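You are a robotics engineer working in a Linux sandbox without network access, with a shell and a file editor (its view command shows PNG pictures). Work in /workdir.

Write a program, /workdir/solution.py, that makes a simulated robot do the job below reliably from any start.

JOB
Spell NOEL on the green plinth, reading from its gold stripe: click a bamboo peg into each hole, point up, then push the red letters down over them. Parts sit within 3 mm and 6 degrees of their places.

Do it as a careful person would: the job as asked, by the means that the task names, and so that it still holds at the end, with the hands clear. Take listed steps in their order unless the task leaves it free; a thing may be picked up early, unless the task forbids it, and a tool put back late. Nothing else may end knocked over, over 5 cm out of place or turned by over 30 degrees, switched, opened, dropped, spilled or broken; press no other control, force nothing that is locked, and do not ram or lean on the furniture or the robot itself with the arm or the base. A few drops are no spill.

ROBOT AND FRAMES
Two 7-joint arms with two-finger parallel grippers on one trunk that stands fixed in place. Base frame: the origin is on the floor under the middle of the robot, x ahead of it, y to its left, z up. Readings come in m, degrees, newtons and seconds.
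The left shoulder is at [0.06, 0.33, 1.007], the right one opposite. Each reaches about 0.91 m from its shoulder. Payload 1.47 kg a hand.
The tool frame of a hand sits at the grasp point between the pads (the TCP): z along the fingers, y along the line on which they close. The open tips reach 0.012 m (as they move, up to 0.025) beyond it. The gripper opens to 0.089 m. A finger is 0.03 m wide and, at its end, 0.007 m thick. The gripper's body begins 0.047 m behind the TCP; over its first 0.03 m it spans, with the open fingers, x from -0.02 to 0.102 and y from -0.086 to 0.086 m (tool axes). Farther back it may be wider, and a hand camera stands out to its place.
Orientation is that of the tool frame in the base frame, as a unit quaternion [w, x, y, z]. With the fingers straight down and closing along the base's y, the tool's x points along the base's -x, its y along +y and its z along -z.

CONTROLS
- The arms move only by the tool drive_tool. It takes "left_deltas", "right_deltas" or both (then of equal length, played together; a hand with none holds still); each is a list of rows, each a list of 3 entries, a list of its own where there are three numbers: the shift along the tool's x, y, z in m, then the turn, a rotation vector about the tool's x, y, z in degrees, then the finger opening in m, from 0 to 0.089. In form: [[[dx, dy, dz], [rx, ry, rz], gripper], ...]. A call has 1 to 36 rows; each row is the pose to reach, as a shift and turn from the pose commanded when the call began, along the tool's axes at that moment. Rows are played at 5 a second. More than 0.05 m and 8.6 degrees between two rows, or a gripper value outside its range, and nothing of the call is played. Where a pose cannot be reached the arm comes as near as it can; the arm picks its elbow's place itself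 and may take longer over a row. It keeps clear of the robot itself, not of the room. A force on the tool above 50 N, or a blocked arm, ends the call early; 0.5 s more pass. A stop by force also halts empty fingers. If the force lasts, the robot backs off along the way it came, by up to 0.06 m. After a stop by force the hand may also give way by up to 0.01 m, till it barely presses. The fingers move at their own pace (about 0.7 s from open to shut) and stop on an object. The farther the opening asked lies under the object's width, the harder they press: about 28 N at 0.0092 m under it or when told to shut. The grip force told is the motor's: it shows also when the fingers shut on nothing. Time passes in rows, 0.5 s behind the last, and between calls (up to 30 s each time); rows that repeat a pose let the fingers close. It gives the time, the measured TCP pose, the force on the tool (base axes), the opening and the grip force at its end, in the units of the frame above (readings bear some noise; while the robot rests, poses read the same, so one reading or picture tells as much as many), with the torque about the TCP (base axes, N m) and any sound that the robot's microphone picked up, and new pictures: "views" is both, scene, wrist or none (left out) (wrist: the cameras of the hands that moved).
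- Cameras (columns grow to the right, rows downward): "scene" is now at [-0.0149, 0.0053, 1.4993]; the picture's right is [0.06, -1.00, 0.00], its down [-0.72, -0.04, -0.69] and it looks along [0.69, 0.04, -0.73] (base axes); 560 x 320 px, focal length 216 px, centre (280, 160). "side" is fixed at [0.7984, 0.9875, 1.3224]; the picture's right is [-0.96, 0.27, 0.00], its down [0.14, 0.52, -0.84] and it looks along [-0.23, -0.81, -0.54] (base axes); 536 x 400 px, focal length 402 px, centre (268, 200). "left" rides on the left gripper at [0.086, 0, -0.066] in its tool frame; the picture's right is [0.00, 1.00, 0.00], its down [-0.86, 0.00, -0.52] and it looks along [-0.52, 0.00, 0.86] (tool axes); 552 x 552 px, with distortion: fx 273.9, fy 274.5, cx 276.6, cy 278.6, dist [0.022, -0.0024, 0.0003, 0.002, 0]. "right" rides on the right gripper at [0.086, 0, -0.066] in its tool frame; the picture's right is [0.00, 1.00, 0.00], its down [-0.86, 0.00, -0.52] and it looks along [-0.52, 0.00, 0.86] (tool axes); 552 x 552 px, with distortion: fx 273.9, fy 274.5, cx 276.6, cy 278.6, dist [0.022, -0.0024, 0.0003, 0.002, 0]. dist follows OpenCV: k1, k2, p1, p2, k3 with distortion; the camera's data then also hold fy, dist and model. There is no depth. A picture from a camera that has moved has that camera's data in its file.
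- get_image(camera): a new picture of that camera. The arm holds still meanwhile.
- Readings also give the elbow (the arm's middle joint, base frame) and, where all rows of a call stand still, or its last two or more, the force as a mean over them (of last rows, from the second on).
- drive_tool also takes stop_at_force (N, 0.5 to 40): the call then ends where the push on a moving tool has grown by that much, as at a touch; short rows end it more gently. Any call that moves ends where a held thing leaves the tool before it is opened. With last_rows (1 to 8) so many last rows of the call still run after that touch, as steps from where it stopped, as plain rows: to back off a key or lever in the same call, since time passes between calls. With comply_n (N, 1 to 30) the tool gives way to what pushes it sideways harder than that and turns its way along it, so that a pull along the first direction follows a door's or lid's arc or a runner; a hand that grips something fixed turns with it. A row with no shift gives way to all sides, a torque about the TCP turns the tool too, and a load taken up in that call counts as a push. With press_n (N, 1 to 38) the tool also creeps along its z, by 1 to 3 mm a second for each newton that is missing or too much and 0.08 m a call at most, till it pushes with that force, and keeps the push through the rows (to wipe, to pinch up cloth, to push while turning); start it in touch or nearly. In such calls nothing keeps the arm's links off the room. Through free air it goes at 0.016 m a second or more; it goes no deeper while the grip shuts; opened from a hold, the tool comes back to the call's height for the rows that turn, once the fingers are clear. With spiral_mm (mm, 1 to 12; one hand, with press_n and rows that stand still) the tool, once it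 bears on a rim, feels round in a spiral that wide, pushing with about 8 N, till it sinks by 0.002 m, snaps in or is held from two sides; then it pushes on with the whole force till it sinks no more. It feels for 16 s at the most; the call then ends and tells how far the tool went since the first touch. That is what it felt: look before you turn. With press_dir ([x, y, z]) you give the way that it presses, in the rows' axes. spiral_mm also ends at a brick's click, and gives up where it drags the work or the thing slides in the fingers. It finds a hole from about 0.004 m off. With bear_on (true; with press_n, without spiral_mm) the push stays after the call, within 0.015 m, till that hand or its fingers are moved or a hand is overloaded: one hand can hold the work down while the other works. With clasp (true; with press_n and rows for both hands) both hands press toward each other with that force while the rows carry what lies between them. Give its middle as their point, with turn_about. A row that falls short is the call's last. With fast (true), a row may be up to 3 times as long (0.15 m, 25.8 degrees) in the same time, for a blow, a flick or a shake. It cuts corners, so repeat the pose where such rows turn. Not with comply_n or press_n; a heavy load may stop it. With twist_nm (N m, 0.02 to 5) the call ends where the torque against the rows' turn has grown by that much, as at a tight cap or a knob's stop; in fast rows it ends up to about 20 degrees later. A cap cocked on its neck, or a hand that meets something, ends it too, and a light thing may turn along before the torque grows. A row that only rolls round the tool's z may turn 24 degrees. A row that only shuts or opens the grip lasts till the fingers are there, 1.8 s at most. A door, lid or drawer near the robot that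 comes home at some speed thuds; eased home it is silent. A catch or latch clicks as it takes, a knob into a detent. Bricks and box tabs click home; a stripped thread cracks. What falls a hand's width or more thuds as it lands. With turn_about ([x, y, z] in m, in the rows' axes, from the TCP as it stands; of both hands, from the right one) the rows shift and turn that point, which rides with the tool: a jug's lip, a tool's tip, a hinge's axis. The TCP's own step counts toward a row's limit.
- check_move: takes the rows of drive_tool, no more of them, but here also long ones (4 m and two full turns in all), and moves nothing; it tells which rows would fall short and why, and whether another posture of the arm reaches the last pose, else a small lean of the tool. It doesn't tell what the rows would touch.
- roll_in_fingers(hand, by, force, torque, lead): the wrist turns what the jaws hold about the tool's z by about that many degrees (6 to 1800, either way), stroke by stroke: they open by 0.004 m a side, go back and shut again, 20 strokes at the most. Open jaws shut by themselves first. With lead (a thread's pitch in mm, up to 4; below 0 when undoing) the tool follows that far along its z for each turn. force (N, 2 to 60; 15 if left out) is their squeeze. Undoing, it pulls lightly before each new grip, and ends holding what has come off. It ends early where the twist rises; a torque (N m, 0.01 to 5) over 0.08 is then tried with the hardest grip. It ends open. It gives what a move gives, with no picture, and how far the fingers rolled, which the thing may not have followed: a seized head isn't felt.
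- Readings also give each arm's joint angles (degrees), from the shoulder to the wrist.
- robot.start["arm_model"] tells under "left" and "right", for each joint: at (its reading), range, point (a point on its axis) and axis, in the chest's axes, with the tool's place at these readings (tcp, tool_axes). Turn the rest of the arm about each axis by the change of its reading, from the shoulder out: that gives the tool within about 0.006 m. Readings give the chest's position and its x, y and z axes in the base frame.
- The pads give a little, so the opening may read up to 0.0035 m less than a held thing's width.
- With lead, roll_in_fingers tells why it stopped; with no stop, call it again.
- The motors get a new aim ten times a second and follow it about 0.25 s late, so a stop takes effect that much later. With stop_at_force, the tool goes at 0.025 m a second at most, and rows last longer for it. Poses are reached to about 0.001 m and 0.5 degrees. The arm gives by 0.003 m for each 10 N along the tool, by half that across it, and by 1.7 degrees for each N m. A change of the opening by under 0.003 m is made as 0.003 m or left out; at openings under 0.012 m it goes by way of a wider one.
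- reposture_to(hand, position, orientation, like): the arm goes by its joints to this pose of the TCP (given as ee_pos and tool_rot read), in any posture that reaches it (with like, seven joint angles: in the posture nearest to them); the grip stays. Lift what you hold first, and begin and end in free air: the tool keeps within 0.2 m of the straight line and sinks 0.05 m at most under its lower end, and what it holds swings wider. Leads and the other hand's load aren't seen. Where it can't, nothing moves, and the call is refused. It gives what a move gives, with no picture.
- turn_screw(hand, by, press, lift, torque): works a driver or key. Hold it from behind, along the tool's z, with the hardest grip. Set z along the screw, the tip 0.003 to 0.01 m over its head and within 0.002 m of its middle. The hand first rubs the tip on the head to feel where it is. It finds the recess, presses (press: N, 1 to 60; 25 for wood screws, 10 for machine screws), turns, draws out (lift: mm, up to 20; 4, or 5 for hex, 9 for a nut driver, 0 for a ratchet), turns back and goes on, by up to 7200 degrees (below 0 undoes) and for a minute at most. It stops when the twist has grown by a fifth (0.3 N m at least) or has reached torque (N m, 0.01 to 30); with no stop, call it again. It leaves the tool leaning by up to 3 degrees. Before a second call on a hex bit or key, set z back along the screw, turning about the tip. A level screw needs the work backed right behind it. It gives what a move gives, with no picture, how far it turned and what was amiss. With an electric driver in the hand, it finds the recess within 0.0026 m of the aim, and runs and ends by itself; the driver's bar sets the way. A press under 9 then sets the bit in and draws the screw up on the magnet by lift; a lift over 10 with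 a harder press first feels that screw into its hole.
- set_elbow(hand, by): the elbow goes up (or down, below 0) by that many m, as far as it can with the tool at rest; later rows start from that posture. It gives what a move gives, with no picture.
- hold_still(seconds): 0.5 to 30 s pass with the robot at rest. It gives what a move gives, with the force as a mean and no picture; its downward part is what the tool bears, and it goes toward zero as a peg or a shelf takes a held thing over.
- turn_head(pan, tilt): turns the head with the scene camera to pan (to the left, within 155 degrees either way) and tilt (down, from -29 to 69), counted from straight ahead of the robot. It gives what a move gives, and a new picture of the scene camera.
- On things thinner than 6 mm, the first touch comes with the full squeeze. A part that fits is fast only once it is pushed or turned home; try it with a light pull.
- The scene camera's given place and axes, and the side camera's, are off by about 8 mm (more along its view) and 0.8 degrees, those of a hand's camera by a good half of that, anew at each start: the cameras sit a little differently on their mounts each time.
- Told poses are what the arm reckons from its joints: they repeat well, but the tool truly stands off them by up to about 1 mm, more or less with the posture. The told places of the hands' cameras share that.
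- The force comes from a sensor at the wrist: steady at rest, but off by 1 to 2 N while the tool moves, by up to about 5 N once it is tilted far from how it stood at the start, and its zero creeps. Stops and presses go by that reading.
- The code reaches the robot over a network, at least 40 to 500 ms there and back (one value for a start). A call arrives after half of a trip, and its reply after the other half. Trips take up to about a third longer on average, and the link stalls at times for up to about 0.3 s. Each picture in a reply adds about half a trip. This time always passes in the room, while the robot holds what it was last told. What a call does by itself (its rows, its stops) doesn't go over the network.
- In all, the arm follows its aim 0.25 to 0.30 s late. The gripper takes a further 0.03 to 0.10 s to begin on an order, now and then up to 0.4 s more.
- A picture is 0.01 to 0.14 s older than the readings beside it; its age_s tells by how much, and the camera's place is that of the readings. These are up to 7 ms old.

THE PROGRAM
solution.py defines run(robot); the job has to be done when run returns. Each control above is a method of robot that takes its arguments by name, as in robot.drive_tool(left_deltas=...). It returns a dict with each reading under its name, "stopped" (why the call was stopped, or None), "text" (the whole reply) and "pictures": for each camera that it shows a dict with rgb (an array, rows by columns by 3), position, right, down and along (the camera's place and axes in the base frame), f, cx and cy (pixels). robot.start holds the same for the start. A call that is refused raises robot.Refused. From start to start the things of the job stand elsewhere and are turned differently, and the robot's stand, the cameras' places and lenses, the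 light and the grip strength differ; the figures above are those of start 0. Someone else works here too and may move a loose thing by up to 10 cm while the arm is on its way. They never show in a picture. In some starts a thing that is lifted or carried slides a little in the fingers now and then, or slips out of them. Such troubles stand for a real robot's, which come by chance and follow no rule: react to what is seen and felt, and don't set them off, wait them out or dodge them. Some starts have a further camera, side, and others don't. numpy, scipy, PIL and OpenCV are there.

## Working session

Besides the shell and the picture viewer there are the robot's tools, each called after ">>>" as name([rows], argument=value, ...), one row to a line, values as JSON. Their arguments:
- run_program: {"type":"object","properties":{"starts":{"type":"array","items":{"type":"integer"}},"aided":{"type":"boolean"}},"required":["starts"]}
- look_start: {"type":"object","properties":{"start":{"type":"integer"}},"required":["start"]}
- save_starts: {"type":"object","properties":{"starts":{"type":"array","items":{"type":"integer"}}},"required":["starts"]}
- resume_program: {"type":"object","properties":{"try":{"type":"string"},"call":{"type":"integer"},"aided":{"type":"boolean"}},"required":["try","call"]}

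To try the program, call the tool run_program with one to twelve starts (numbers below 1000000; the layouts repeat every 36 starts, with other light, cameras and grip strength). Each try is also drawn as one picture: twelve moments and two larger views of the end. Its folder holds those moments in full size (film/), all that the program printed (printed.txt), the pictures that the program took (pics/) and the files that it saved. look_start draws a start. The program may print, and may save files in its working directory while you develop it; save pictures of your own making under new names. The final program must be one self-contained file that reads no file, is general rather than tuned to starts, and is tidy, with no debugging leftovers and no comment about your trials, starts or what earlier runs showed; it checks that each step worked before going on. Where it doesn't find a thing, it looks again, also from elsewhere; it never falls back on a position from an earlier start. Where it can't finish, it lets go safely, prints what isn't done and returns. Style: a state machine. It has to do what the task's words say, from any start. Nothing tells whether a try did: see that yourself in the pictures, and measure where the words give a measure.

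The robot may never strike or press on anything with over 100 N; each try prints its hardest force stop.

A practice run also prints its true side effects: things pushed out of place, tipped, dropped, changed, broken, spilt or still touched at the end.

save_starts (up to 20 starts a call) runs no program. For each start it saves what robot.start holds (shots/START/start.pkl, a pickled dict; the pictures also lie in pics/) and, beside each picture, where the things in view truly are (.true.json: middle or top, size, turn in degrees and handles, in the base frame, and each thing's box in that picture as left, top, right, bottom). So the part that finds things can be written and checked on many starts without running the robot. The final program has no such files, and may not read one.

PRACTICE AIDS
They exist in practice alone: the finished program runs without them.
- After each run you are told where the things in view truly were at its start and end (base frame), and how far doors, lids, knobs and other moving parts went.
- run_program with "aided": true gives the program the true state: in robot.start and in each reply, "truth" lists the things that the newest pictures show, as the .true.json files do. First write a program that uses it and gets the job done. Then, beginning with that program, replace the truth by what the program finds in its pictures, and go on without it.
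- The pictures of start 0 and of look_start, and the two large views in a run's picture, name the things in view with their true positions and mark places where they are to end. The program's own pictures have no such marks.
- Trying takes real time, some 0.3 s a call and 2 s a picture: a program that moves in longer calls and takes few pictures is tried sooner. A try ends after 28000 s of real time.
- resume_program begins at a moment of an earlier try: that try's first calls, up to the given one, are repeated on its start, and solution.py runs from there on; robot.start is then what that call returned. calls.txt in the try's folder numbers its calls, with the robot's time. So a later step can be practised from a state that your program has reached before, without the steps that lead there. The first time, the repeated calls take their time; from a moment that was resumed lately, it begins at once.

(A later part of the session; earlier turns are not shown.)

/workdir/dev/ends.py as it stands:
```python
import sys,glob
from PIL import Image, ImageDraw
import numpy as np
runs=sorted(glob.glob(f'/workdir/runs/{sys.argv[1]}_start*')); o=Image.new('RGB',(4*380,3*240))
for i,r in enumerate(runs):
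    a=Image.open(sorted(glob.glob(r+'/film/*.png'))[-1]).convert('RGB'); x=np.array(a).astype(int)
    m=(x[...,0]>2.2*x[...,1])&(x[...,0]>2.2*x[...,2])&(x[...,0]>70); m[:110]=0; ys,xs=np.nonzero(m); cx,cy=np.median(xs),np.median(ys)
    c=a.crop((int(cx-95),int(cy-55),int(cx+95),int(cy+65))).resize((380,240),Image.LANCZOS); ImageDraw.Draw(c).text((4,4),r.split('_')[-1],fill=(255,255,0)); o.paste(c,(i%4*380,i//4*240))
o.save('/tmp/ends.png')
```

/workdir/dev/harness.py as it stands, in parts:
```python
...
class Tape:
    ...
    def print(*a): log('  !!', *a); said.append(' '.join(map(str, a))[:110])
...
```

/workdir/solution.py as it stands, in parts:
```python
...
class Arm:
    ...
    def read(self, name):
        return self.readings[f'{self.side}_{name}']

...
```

View /tmp/ends.png

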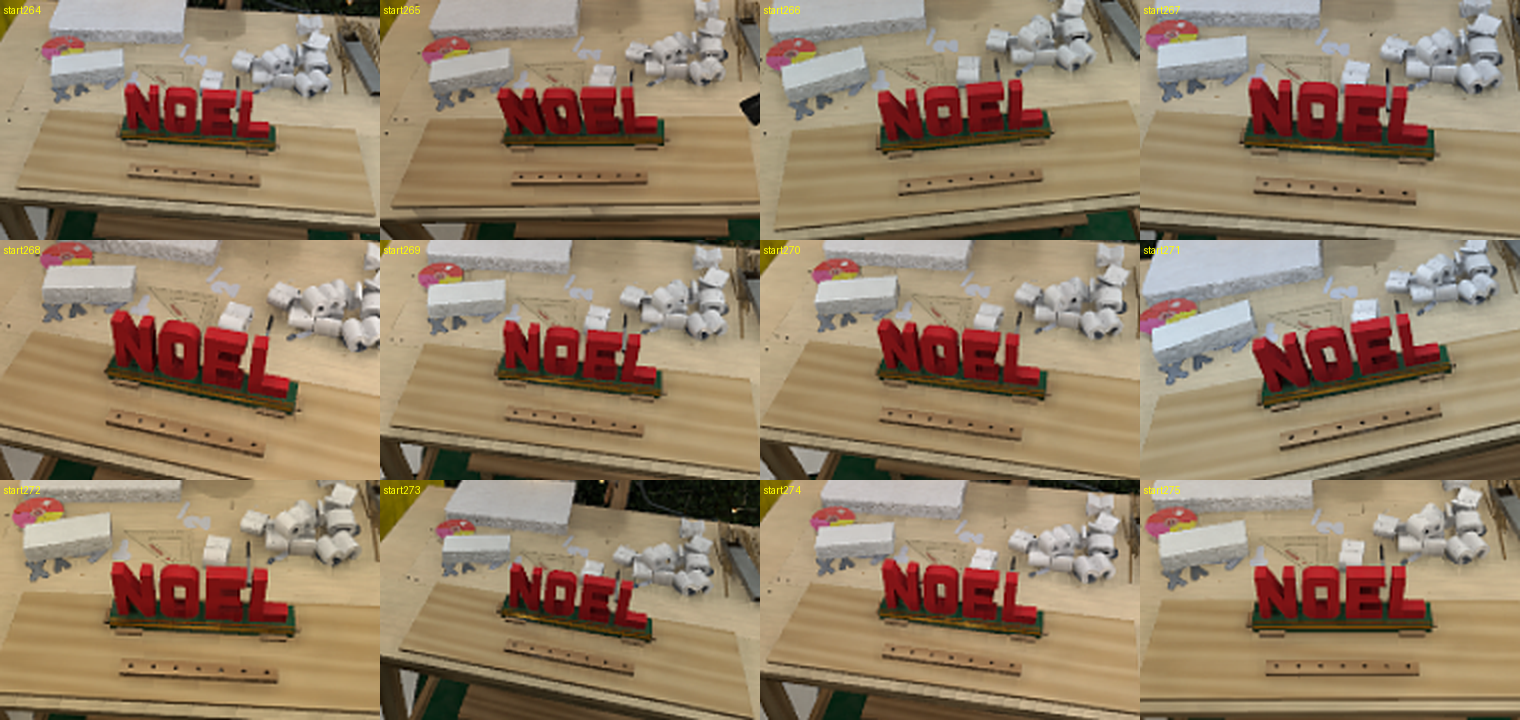

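View /tmp/pegs.png

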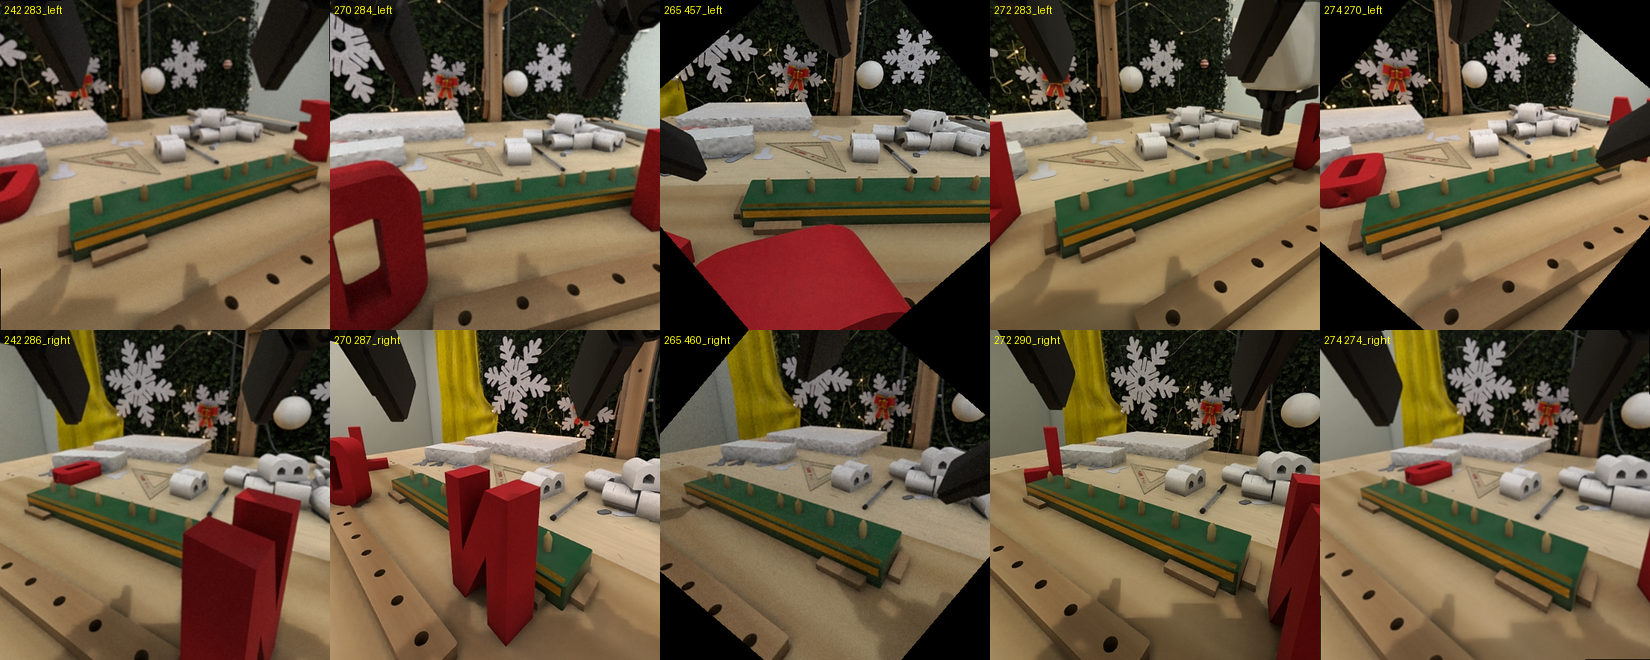

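>>> run_program(starts=[252,253,254,255,256,257,258,259,260,261,262,263], aided=false)

```text
start 252: the program ran to its end; ended at 768 s after 395 calls; force stops 0; side effects: none; picture: runs/045_start252/film.png
truly, at the start (base frame, m): tall letter n middle [0.651, -0.025, 0.807], turned 6.0 degrees; tall letter o middle [0.586, 0.346, 0.807], turned 178.0 degrees; tall letter e middle [0.642, -0.332, 0.775], turned -15.0 degrees; tall letter l middle [0.658, 0.57, 0.755], turned -164.0 degrees; bamboo peg middle [0.625, 0.25, 0.771], turned -90.0 degrees; bamboo peg middle [0.625, 0.21, 0.771], turned -90.0 degrees; bamboo peg middle [0.625, 0.17, 0.771], turned -90.0 degrees; bamboo peg middle [0.625, 0.13, 0.771], turned -90.0 degrees; bamboo peg middle [0.625, 0.09, 0.771], turned -90.0 degrees; bamboo peg middle [0.625, 0.05, 0.771], turned -90.0 degrees; bamboo peg middle [0.625, 0.01, 0.771], turned -90.0 degrees; sign kit board middle [0.685, 0.13, 0.752], turned -90.0 degrees; sign plinth middle [0.745, 0.13, 0.764], turned -90.0 degrees
truly, at the end (base frame, m): tall letter n middle [0.745, 0.253, 0.831], turned -90.0 degrees; tall letter o middle [0.745, 0.171, 0.831], turned 90.0 degrees; tall letter e middle [0.745, 0.09, 0.831], turned -90.0 degrees; tall letter l middle [0.744, 0.008, 0.831], turned -90.0 degrees; bamboo peg middle [0.745, 0.278, 0.776], turned -90.0 degrees; bamboo peg middle [0.745, 0.228, 0.776], turned -90.0 degrees; bamboo peg middle [0.745, 0.171, 0.776], turned -88.0 degrees; bamboo peg middle [0.745, 0.109, 0.776], turned -88.0 degrees; bamboo peg middle [0.745, 0.077, 0.776], turned -72.0 degrees; bamboo peg middle [0.744, 0.029, 0.776], turned -88.0 degrees; bamboo peg middle [0.744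, -0.012, 0.776], turned -90.0 degrees
NOEL stands on its pegs.

start 253: the program ran to its end; ended at 874 s after 397 calls; force stops 0; side effects: none; picture: runs/045_start253/film.png
truly, at the start (base frame, m): tall letter n middle [0.724, -0.32, 0.807], turned 9.0 degrees; tall letter o middle [0.692, 0.259, 0.807], turned 171.0 degrees; tall letter e middle [0.606, -0.282, 0.807], turned 152.0 degrees; tall letter l middle [0.584, 0.381, 0.807], turned 149.0 degrees; bamboo peg middle [0.625, 0.15, 0.771], turned -90.0 degrees; bamboo peg middle [0.625, 0.11, 0.771], turned -90.0 degrees; bamboo peg middle [0.625, 0.07, 0.771], turned -90.0 degrees; bamboo peg middle [0.625, 0.03, 0.771], turned -90.0 degrees; bamboo peg middle [0.625, -0.01, 0.771], turned -90.0 degrees; bamboo peg middle [0.625, -0.05, 0.771], turned -90.0 degrees; bamboo peg middle [0.625, -0.09, 0.771], turned -90.0 degrees; sign kit board middle [0.685, 0.03, 0.752], turned -90.0 degrees; sign plinth middle [0.745, 0.03, 0.764], turned -90.0 degrees
truly, at the end (base frame, m): tall letter n middle [0.744, 0.152, 0.831], turned -90.0 degrees; tall letter o middle [0.744, 0.07, 0.831], turned 90.0 degrees; tall letter e middle [0.744, -0.011, 0.831], turned -90.0 degrees; tall letter l middle [0.744, -0.094, 0.831], turned -90.0 degrees; bamboo peg middle [0.744, 0.177, 0.776], turned -75.0 degrees; bamboo peg middle [0.744, 0.127, 0.776], turned -88.0 degrees; bamboo peg middle [0.744, 0.07, 0.776], turned -80.0 degrees; bamboo peg middle [0.744, 0.008, 0.777], turned -90.0 degrees; bamboo peg middle [0.744, -0.024, 0.777], turned -91.0 degrees; bamboo peg middle [0.744, -0.072, 0.776], turned -91.0 degrees; bamboo peg middle [0.744, -0.113, 0.776], turned -105.0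 degrees
CARRY: the left hand did not get there (stopped in row 8 (left hand): the held thing left the tool; the commanded pose is now the measured one)
NOEL stands on its pegs.

start 254: the program ran to its end; ended at 675 s after 339 calls; force stops 0; side effects: none; picture: runs/045_start254/film.png
truly, at the start (base frame, m): tall letter n middle [0.488, -0.346, 0.807], turned 132.0 degrees; tall letter o middle [0.561, 0.326, 0.807], turned 79.0 degrees; tall letter e middle [0.625, -0.249, 0.807], turned -139.0 degrees; tall letter l middle [0.552, 0.243, 0.807], turned 174.0 degrees; bamboo peg middle [0.475, 0.1, 0.771], turned -90.0 degrees; bamboo peg middle [0.475, 0.06, 0.771], turned -90.0 degrees; bamboo peg middle [0.475, 0.02, 0.771], turned -90.0 degrees; bamboo peg middle [0.475, -0.02, 0.771], turned -90.0 degrees; bamboo peg middle [0.475, -0.06, 0.771], turned -90.0 degrees; bamboo peg middle [0.475, -0.1, 0.771], turned -90.0 degrees; bamboo peg middle [0.475, -0.14, 0.771], turned -90.0 degrees; sign kit board middle [0.535, -0.02, 0.752], turned -90.0 degrees; sign plinth middle [0.595, -0.02, 0.764], turned -90.0 degrees
truly, at the end (base frame, m): tall letter n middle [0.596, 0.102, 0.831], turned -90.0 degrees; tall letter o middle [0.595, 0.02, 0.831], turned 90.0 degrees; tall letter e middle [0.595, -0.063, 0.831], turned -90.0 degrees; tall letter l middle [0.595, -0.145, 0.831], turned -91.0 degrees; bamboo peg middle [0.595, 0.127, 0.776], turned -91.0 degrees; bamboo peg middle [0.595, 0.077, 0.776], turned -92.0 degrees; bamboo peg middle [0.595, 0.02, 0.776], turned -90.0 degrees; bamboo peg middle [0.595, -0.042, 0.776], turned -90.0 degrees; bamboo peg middle [0.595, -0.074, 0.776], turned -90.0 degrees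; bamboo peg middle [0.595, -0.122, 0.776], turned -92.0 degrees; bamboo peg middle [0.595, -0.163, 0.776], turned -94.0 degrees
truly, parts that move: second pink pin box lid turns from 0 (shut) to 95 (open) degrees: -0 at the start, -0 to -0 on the way, -0 at the end
NOEL stands on its pegs.

start 255: the program ran to its end; ended at 569 s after 346 calls; force stops 0; side effects: none; picture: runs/045_start255/film.png
truly, at the start (base frame, m): tall letter n middle [0.54, -0.29, 0.807], turned -107.0 degrees; tall letter o middle [0.686, 0.391, 0.807], turned -52.0 degrees; tall letter e middle [0.647, -0.29, 0.807], turned -50.0 degrees; tall letter l middle [0.586, 0.301, 0.807], turned -95.0 degrees; bamboo peg middle [0.525, 0.15, 0.771], turned -90.0 degrees; bamboo peg middle [0.525, 0.11, 0.771], turned -90.0 degrees; bamboo peg middle [0.525, 0.07, 0.771], turned -90.0 degrees; bamboo peg middle [0.525, 0.03, 0.771], turned -90.0 degrees; bamboo peg middle [0.525, -0.01, 0.771], turned -90.0 degrees; bamboo peg middle [0.525, -0.05, 0.771], turned -90.0 degrees; bamboo peg middle [0.525, -0.09, 0.771], turned -90.0 degrees; sign kit board middle [0.585, 0.03, 0.752], turned -90.0 degrees; sign plinth middle [0.645, 0.03, 0.764], turned -90.0 degrees; foam number three middle [0.858, -0.255, 0.762], turned 114.0 degrees; round template middle [0.854, -0.238, 0.74], turned -90.0 degrees
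truly, at the end (base frame, m): tall letter n middle [0.646, 0.152, 0.831], turned -90.0 degrees; tall letter o middle [0.645, 0.07, 0.831], turned -90.0 degrees; tall letter e middle [0.645, -0.013, 0.831], turned -90.0 degrees; tall letter l middle [0.645, -0.095, 0.831], turned -90.0 degrees; bamboo peg middle [0.646, 0.177, 0.777], turned -88.0 degrees; bamboo peg middle [0.646, 0.127, 0.777], turned -88.0 degrees; bamboo peg middle [0.645, 0.07, 0.777], turned -89.0 degrees; bamboo peg middle [0.645, 0.008, 0.776], turned -88.0 degrees; bamboo peg middle [0.645, -0.024, 0.776], turned -88.0 degrees; bamboo peg middle [0.645, -0.072, 0.777], turned -91.0 degrees; bamboo peg middle [0.645, -0.113, 0.777], turned -92.0 degrees
truly, parts that move: second pink pin box lid turns from 0 (shut) to 95 (open) degrees: -0 at the start, -0 to -0 on the way, -0 at the end
The L has slid in the fingers.
NOEL stands on its pegs.

start 256: the program ran to its end; ended at 617 s after 329 calls; force stops 0; side effects: none; picture: runs/045_start256/film.png
truly, at the start (base frame, m): tall letter n middle [0.441, 0.011, 0.807], turned -166.0 degrees; tall letter o middle [0.587, 0.404, 0.807], turned 41.0 degrees; tall letter e middle [0.569, -0.058, 0.807], turned 18.0 degrees; tall letter l middle [0.601, 0.472, 0.807], turned 9.0 degrees; bamboo peg middle [0.475, 0.3, 0.771], turned -90.0 degrees; bamboo peg middle [0.475, 0.26, 0.771], turned -90.0 degrees; bamboo peg middle [0.475, 0.22, 0.771], turned -90.0 degrees; bamboo peg middle [0.475, 0.18, 0.771], turned -90.0 degrees; bamboo peg middle [0.475, 0.14, 0.771], turned -90.0 degrees; bamboo peg middle [0.475, 0.1, 0.771], turned -90.0 degrees; bamboo peg middle [0.475, 0.06, 0.771], turned -90.0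 degrees; sign kit board middle [0.535, 0.18, 0.752], turned -90.0 degrees; sign plinth middle [0.595, 0.18, 0.764], turned -90.0 degrees; foam number three middle [0.808, -0.105, 0.762], turned 114.0 degrees
truly, at the end (base frame, m): tall letter n middle [0.595, 0.303, 0.831], turned -90.0 degrees; tall letter o middle [0.595, 0.222, 0.831], turned 90.0 degrees; tall letter e middle [0.596, 0.14, 0.831], turned -90.0 degrees; tall letter l middle [0.595, 0.058, 0.831], turned -90.0 degrees; bamboo peg middle [0.595, 0.329, 0.776], turned -75.0 degrees; bamboo peg middle [0.595, 0.279, 0.776], turned -89.0 degrees; bamboo peg middle [0.595, 0.222, 0.776], turned -88.0 degrees; bamboo peg middle [0.595, 0.16, 0.776], turned -89.0 degrees; bamboo peg middle [0.595, 0.128, 0.776], turned -88.0 degrees; bamboo peg middle [0.595, 0.08, 0.776], turned -89.0 degrees; bamboo peg middle [0.595, 0.039, 0.776], turned -89.0 degrees
NOEL stands on its pegs.

start 257: the program ran to its end; ended at 662 s after 392 calls; force stops 0; side effects: none; picture: runs/045_start257/film.png
truly, at the start (base frame, m): tall letter n middle [0.601, -0.258, 0.807], turned -179.0 degrees; tall letter o middle [0.774, 0.372, 0.807], turned 129.0 degrees; tall letter e middle [0.638, -0.364, 0.755], turned 155.0 degrees; tall letter l middle [0.691, 0.316, 0.807], turned 124.0 degrees; bamboo peg middle [0.625, 0.2, 0.771], turned -90.0 degrees; bamboo peg middle [0.625, 0.16, 0.771], turned -90.0 degrees; bamboo peg middle [0.625, 0.12, 0.771], turned -90.0 degrees; bamboo peg middle [0.625, 0.08, 0.771], turned -90.0 degrees; bamboo peg middle [0.625, 0.04, 0.771], turned -90.0 degrees; bamboo peg middle [0.625, 0.0, 0.771], turned -90.0 degrees; bamboo peg middle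 [0.625, -0.04, 0.771], turned -90.0 degrees; sign kit board middle [0.685, 0.08, 0.752], turned -90.0 degrees; sign plinth middle [0.745, 0.08, 0.764], turned -90.0 degrees
truly, at the end (base frame, m): tall letter n middle [0.745, 0.202, 0.831], turned -90.0 degrees; tall letter o middle [0.745, 0.12, 0.831], turned 90.0 degrees; tall letter e middle [0.745, 0.038, 0.831], turned -90.0 degrees; tall letter l middle [0.746, -0.044, 0.831], turned -90.0 degrees; bamboo peg middle [0.744, 0.227, 0.776], turned -74.0 degrees; bamboo peg middle [0.745, 0.177, 0.776], turned -89.0 degrees; bamboo peg middle [0.745, 0.12, 0.777], turned -90.0 degrees; bamboo peg middle [0.745, 0.058, 0.777], turned -87.0 degrees; bamboo peg middle [0.745, 0.026, 0.777], turned -88.0 degrees; bamboo peg middle [0.745, -0.022, 0.776], turned -91.0 degrees; bamboo peg middle [0.745, -0.063, 0.776], turned -91.0 degrees
NOEL stands on its pegs.

start 258: the program ran to its end; ended at 557 s after 333 calls; force stops 0; side effects: none; picture: runs/045_start258/film.png
truly, at the start (base frame, m): tall letter n middle [0.479, 0.071, 0.807], turned 94.0 degrees; tall letter o middle [0.548, 0.377, 0.807], turned -126.0 degrees; tall letter e middle [0.569, -0.217, 0.807], turned 143.0 degrees; tall letter l middle [0.631, 0.426, 0.807], turned 132.0 degrees; bamboo peg middle [0.525, 0.25, 0.771], turned -90.0 degrees; bamboo peg middle [0.525, 0.21, 0.771], turned -90.0 degrees; bamboo peg middle [0.525, 0.17, 0.771], turned -90.0 degrees; bamboo peg middle [0.525, 0.13, 0.771], turned -90.0 degrees; bamboo peg middle [0.525, 0.09, 0.771], turned -90.0 degrees; bamboo peg middle [0.525, 0.05, 0.771], turned -90.0 degrees; bamboo peg middle [0.525, 0.01, 0.771], turned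 -90.0 degrees; sign kit board middle [0.585, 0.13, 0.752], turned -90.0 degrees; sign plinth middle [0.645, 0.13, 0.764], turned -90.0 degrees
truly, at the end (base frame, m): tall letter n middle [0.644, 0.254, 0.831], turned -90.0 degrees; tall letter o middle [0.644, 0.172, 0.831], turned -90.0 degrees; tall letter e middle [0.645, 0.09, 0.831], turned -90.0 degrees; tall letter l middle [0.645, 0.008, 0.831], turned -90.0 degrees; bamboo peg middle [0.644, 0.279, 0.776], turned -89.0 degrees; bamboo peg middle [0.644, 0.229, 0.777], turned -89.0 degrees; bamboo peg middle [0.644, 0.172, 0.776], turned -90.0 degrees; bamboo peg middle [0.645, 0.11, 0.777], turned -88.0 degrees; bamboo peg middle [0.645, 0.078, 0.777], turned -87.0 degrees; bamboo peg middle [0.645, 0.03, 0.776], turned -57.0 degrees; bamboo peg middle [0.645, -0.011, 0.776], turned -29.0 degrees
NOEL stands on its pegs.

start 259: the program ran to its end; ended at 541 s after 348 calls; force stops 0; side effects: none; picture: runs/045_start259/film.png
truly, at the start (base frame, m): tall letter n middle [0.47, 0.16, 0.807], turned 82.0 degrees; tall letter o middle [0.682, 0.457, 0.807], turned 72.0 degrees; tall letter e middle [0.665, -0.047, 0.807], turned -166.0 degrees; tall letter l middle [0.53, 0.472, 0.807], turned -19.0 degrees; bamboo peg middle [0.525, 0.3, 0.771], turned -90.0 degrees; bamboo peg middle [0.525, 0.26, 0.771], turned -90.0 degrees; bamboo peg middle [0.525, 0.22, 0.771], turned -90.0 degrees; bamboo peg middle [0.525, 0.18, 0.771], turned -90.0 degrees; bamboo peg middle [0.525, 0.14, 0.771], turned -90.0 degrees; bamboo peg middle [0.525, 0.1, 0.771], turned -90.0 degrees; bamboo peg middle [0.525, 0.06, 0.771], turned -90.0 degrees; sign kit board middle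 [0.585, 0.18, 0.752], turned -90.0 degrees; sign plinth middle [0.645, 0.18, 0.764], turned -90.0 degrees
truly, at the end (base frame, m): tall letter n middle [0.646, 0.304, 0.831], turned -90.0 degrees; tall letter o middle [0.646, 0.222, 0.831], turned 90.0 degrees; tall letter e middle [0.646, 0.14, 0.831], turned -90.0 degrees; tall letter l middle [0.645, 0.057, 0.831], turned -90.0 degrees; bamboo peg middle [0.646, 0.329, 0.776], turned -90.0 degrees; bamboo peg middle [0.646, 0.279, 0.776], turned -89.0 degrees; bamboo peg middle [0.646, 0.222, 0.776], turned -89.0 degrees; bamboo peg middle [0.646, 0.16, 0.776], turned -86.0 degrees; bamboo peg middle [0.645, 0.128, 0.777], turned -44.0 degrees; bamboo peg middle [0.645, 0.08, 0.777], turned -73.0 degrees; bamboo peg middle [0.645, 0.039, 0.777], turned -89.0 degrees
The N has slid in the fingers.
The E has slid in the fingers.
The E has slid in the fingers.
NOEL stands on its pegs.

start 260: the program ran to its end; ended at 526 s after 332 calls; force stops 0; side effects: none; picture: runs/045_start260/film.png
truly, at the start (base frame, m): tall letter n middle [0.493, -0.049, 0.807], turned -139.0 degrees; tall letter o middle [0.469, 0.479, 0.807], turned 91.0 degrees; tall letter e middle [0.664, -0.1, 0.807], turned 130.0 degrees; tall letter l middle [0.535, 0.494, 0.807], turned 75.0 degrees; bamboo peg middle [0.525, 0.3, 0.771], turned -90.0 degrees; bamboo peg middle [0.525, 0.26, 0.771], turned -90.0 degrees; bamboo peg middle [0.525, 0.22, 0.771], turned -90.0 degrees; bamboo peg middle [0.525, 0.18, 0.771], turned -90.0 degrees; bamboo peg middle [0.525, 0.14, 0.771], turned -90.0 degrees; bamboo peg middle [0.525, 0.1, 0.771], turned -90.0 degrees; bamboo peg middle [0.525, 0.06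, 0.771], turned -90.0 degrees; sign kit board middle [0.585, 0.18, 0.752], turned -90.0 degrees; sign plinth middle [0.645, 0.18, 0.764], turned -90.0 degrees
truly, at the end (base frame, m): tall letter n middle [0.644, 0.303, 0.831], turned -90.0 degrees; tall letter o middle [0.645, 0.22, 0.831], turned 90.0 degrees; tall letter e middle [0.644, 0.139, 0.831], turned -90.0 degrees; tall letter l middle [0.644, 0.057, 0.831], turned -90.0 degrees; bamboo peg middle [0.644, 0.328, 0.776], turned -89.0 degrees; bamboo peg middle [0.644, 0.278, 0.776], turned -89.0 degrees; bamboo peg middle [0.644, 0.221, 0.776], turned -87.0 degrees; bamboo peg middle [0.644, 0.159, 0.776], turned -87.0 degrees; bamboo peg middle [0.644, 0.127, 0.776], turned -87.0 degrees; bamboo peg middle [0.645, 0.079, 0.776], turned -85.0 degrees; bamboo peg middle [0.645, 0.038, 0.776], turned -88.0 degrees
NOEL stands on its pegs.

start 261: the program ran to its end; ended at 644 s after 371 calls; force stops 0; side effects: none; picture: runs/045_start261/film.png
truly, at the start (base frame, m): tall letter n middle [0.544, -0.202, 0.807], turned -53.0 degrees; tall letter o middle [0.74, 0.248, 0.807], turned -19.0 degrees; tall letter e middle [0.656, -0.231, 0.807], turned 171.0 degrees; tall letter l middle [0.56, 0.288, 0.807], turned 171.0 degrees; bamboo peg middle [0.575, 0.15, 0.771], turned -90.0 degrees; bamboo peg middle [0.575, 0.11, 0.771], turned -90.0 degrees; bamboo peg middle [0.575, 0.07, 0.771], turned -90.0 degrees; bamboo peg middle [0.575, 0.03, 0.771], turned -90.0 degrees; bamboo peg middle [0.575, -0.01, 0.771], turned -90.0 degrees; bamboo peg middle [0.575, -0.05, 0.771], turned -90.0 degrees; bamboo peg middle [0.575, -0.09, 0.771], turned -90.0 degrees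; sign kit board middle [0.635, 0.03, 0.752], turned -90.0 degrees; sign plinth middle [0.695, 0.03, 0.764], turned -90.0 degrees
truly, at the end (base frame, m): tall letter n middle [0.695, 0.153, 0.831], turned -90.0 degrees; tall letter o middle [0.694, 0.071, 0.831], turned -91.0 degrees; tall letter e middle [0.694, -0.011, 0.831], turned -90.0 degrees; tall letter l middle [0.694, -0.094, 0.831], turned -90.0 degrees; bamboo peg middle [0.695, 0.178, 0.776], turned -90.0 degrees; bamboo peg middle [0.695, 0.128, 0.776], turned -88.0 degrees; bamboo peg middle [0.695, 0.071, 0.776], turned -89.0 degrees; bamboo peg middle [0.694, 0.009, 0.776], turned -91.0 degrees; bamboo peg middle [0.694, -0.023, 0.776], turned -90.0 degrees; bamboo peg middle [0.694, -0.071, 0.776], turned -75.0 degrees; bamboo peg middle [0.694, -0.112, 0.776], turned -91.0 degrees
NOEL stands on its pegs.

start 262: the program ran to its end; ended at 687 s after 406 calls; force stops 0; side effects: none; picture: runs/045_start262/film.png
truly, at the start (base frame, m): tall letter n middle [0.783, -0.035, 0.756], turned 92.0 degrees; tall letter o middle [0.764, 0.412, 0.756], turned -68.0 degrees; tall letter e middle [0.55, -0.058, 0.807], turned 60.0 degrees; tall letter l middle [0.536, 0.42, 0.807], turned -88.0 degrees; bamboo peg middle [0.525, 0.25, 0.771], turned -90.0 degrees; bamboo peg middle [0.525, 0.21, 0.771], turned -90.0 degrees; bamboo peg middle [0.525, 0.17, 0.771], turned -90.0 degrees; bamboo peg middle [0.525, 0.13, 0.771], turned -90.0 degrees; bamboo peg middle [0.525, 0.09, 0.771], turned -90.0 degrees; bamboo peg middle [0.525, 0.05, 0.771], turned -90.0 degrees; bamboo peg middle [0.525, 0.01, 0.771], turned -90.0 degrees; sign kit board middle [0.585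, 0.13, 0.752], turned -90.0 degrees; sign plinth middle [0.645, 0.13, 0.764], turned -90.0 degrees; foam number three middle [0.858, -0.155, 0.762], turned 114.0 degrees; ballpoint pen middle [0.823, 0.037, 0.744], turned -180.0 degrees; round template middle [0.854, -0.138, 0.74], turned -90.0 degrees
truly, at the end (base frame, m): tall letter n middle [0.646, 0.254, 0.831], turned -90.0 degrees; tall letter o middle [0.645, 0.172, 0.831], turned -90.0 degrees; tall letter e middle [0.645, 0.09, 0.831], turned -90.0 degrees; tall letter l middle [0.645, 0.008, 0.831], turned -90.0 degrees; bamboo peg middle [0.646, 0.279, 0.776], turned -86.0 degrees; bamboo peg middle [0.646, 0.229, 0.776], turned -89.0 degrees; bamboo peg middle [0.645, 0.172, 0.777], turned -88.0 degrees; bamboo peg middle [0.645, 0.11, 0.776], turned -88.0 degrees; bamboo peg middle [0.645, 0.078, 0.776], turned -89.0 degrees; bamboo peg middle [0.645, 0.03, 0.776], turned -87.0 degrees; bamboo peg middle [0.645, -0.011, 0.776], turned -89.0 degrees
The N has slid in the fingers.
NOEL stands on its pegs.

start 263: the program ran to its end; ended at 598 s after 369 calls; force stops 0; side effects: none; picture: runs/045_start263/film.png
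truly, at the start (base frame, m): tall letter n middle [0.742, -0.212, 0.807], turned 134.0 degrees; tall letter o middle [0.536, 0.031, 0.807], turned 89.0 degrees; tall letter e middle [0.616, -0.224, 0.807], turned 147.0 degrees; tall letter l middle [0.727, 0.371, 0.807], turned 141.0 degrees; bamboo peg middle [0.575, 0.2, 0.771], turned -90.0 degrees; bamboo peg middle [0.575, 0.16, 0.771], turned -90.0 degrees; bamboo peg middle [0.575, 0.12, 0.771], turned -90.0 degrees; bamboo peg middle [0.575, 0.08, 0.771], turned -90.0 degrees; bamboo peg middle [0.575, 0.04, 0.771], turned -90.0 degrees; bamboo peg middle [0.575, 0.0, 0.771], turned -90.0 degrees; bamboo peg middle [0.575, -0.04, 0.771], turned -90.0 degrees; sign kit board middle [0.635, 0.08, 0.752], turned -90.0 degrees; sign plinth middle [0.695, 0.08, 0.764], turned -90.0 degrees
truly, at the end (base frame, m): tall letter n middle [0.695, 0.202, 0.831], turned -90.0 degrees; tall letter o middle [0.695, 0.12, 0.831], turned 90.0 degrees; tall letter e middle [0.696, 0.038, 0.831], turned -90.0 degrees; tall letter l middle [0.696, -0.045, 0.831], turned -90.0 degrees; bamboo peg middle [0.695, 0.227, 0.776], turned -89.0 degrees; bamboo peg middle [0.695, 0.177, 0.776], turned -89.0 degrees; bamboo peg middle [0.695, 0.12, 0.776], turned -88.0 degrees; bamboo peg middle [0.696, 0.058, 0.776], turned -60.0 degrees; bamboo peg middle [0.696, 0.026, 0.776], turned 136.0 degrees; bamboo peg middle [0.696, -0.022, 0.776], turned -166.0 degrees; bamboo peg middle [0.696, -0.063, 0.776], turned -93.0 degrees
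NOEL stands on its pegs.
```

```bash
cd /workdir; python3 dev/ends.py 045; cmp solution.py backup/final_v2.py && cmp solution.py runs/045_start263/solution.py && echo same; for p in "left the tool" "has slid" "has been moved" "fingers shut to" "Not done" "NOEL stands"; do echo "$p: $(cat runs/04[345]_start*/printed.txt | grep -c "$p") lines in $(grep -l "$p" runs/04[345]_start*/printed.txt | wc -l) tries"; done; cat runs/04[345]_start*/printed.txt | cut -c1-40 | sort | uniq -c; grep -nE "open\(|pickle|truth|start [0-9]|TODO|debug" solution.py | head; grep -n "^import\|^from" solution.py
```

```text
same
left the tool: 5 lines in 4 tries
has slid: 13 lines in 9 tries
has been moved: 1 lines in 1 tries
fingers shut to: 1 lines in 1 tries
Not done: 0 lines in 0 tries
NOEL stands: 36 lines in 36 tries
      5 CARRY: the left hand did not get there (
      1 GRIP: the fingers shut to 0 mm
     36 NOEL stands on its pegs.
      3 The E has slid in the fingers.
      4 The L has slid in the fingers.
      4 The N has slid in the fingers.
      1 The O has been moved.
      2 The O has slid in the fingers.
7:import collections
8:import enum
9:import functools
10:import itertools
11:import math
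12:from dataclasses import dataclass, replace
14:import cv2
15:import numpy as np
16:from scipy import ndimage
17:from scipy.optimize import least_squares
18:from scipy.spatial.transform import Rotation
```

View /tmp/ends.png

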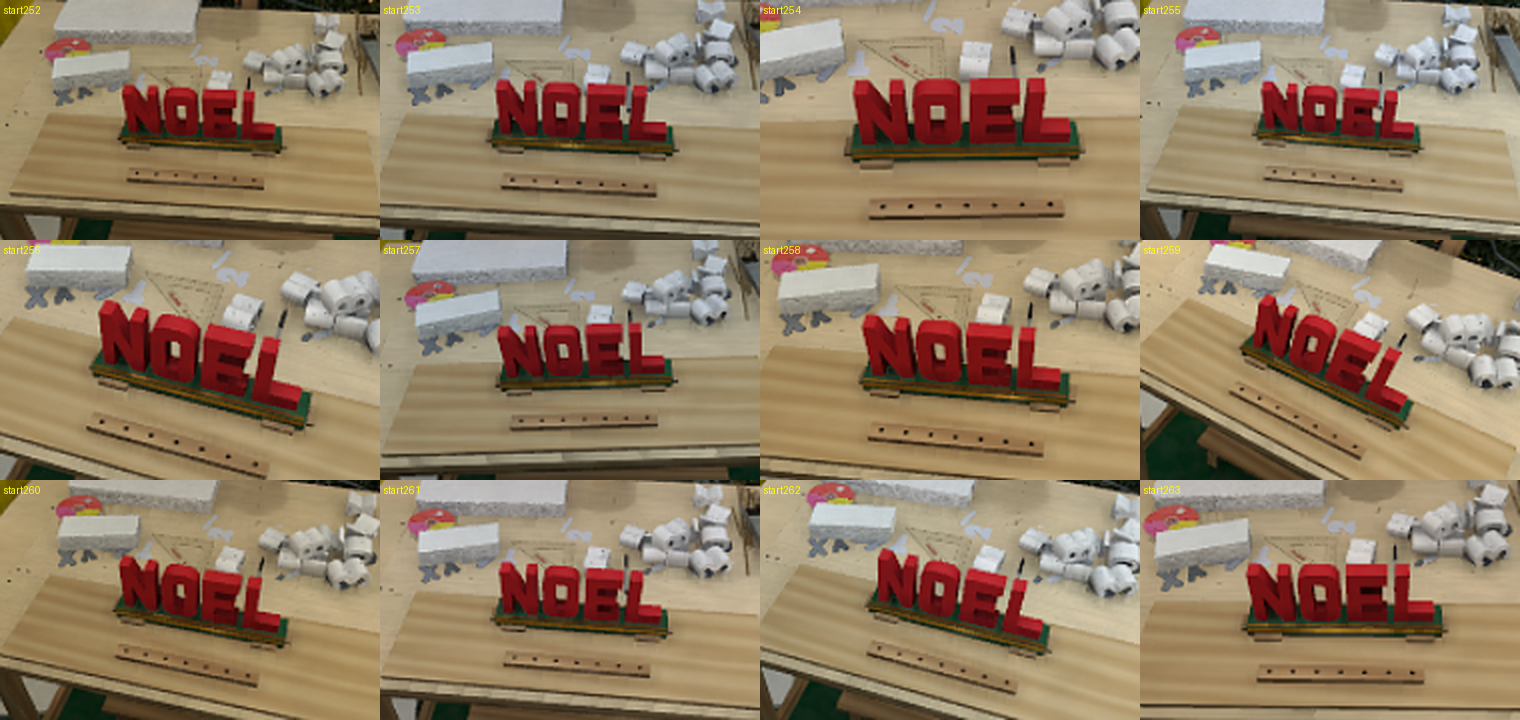

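```bash
cd /workdir && cmp solution.py backup/final_v2.py && echo identical && wc -l solution.py && python3 -c "import ast;ast.parse(open('solution.py').read());print('parses')" && grep -nE "open\(|pickle|np\.load|imread|imwrite|truth|\.save\(" solution.py | head
```

```text
identical
2530 solution.py
parses
```

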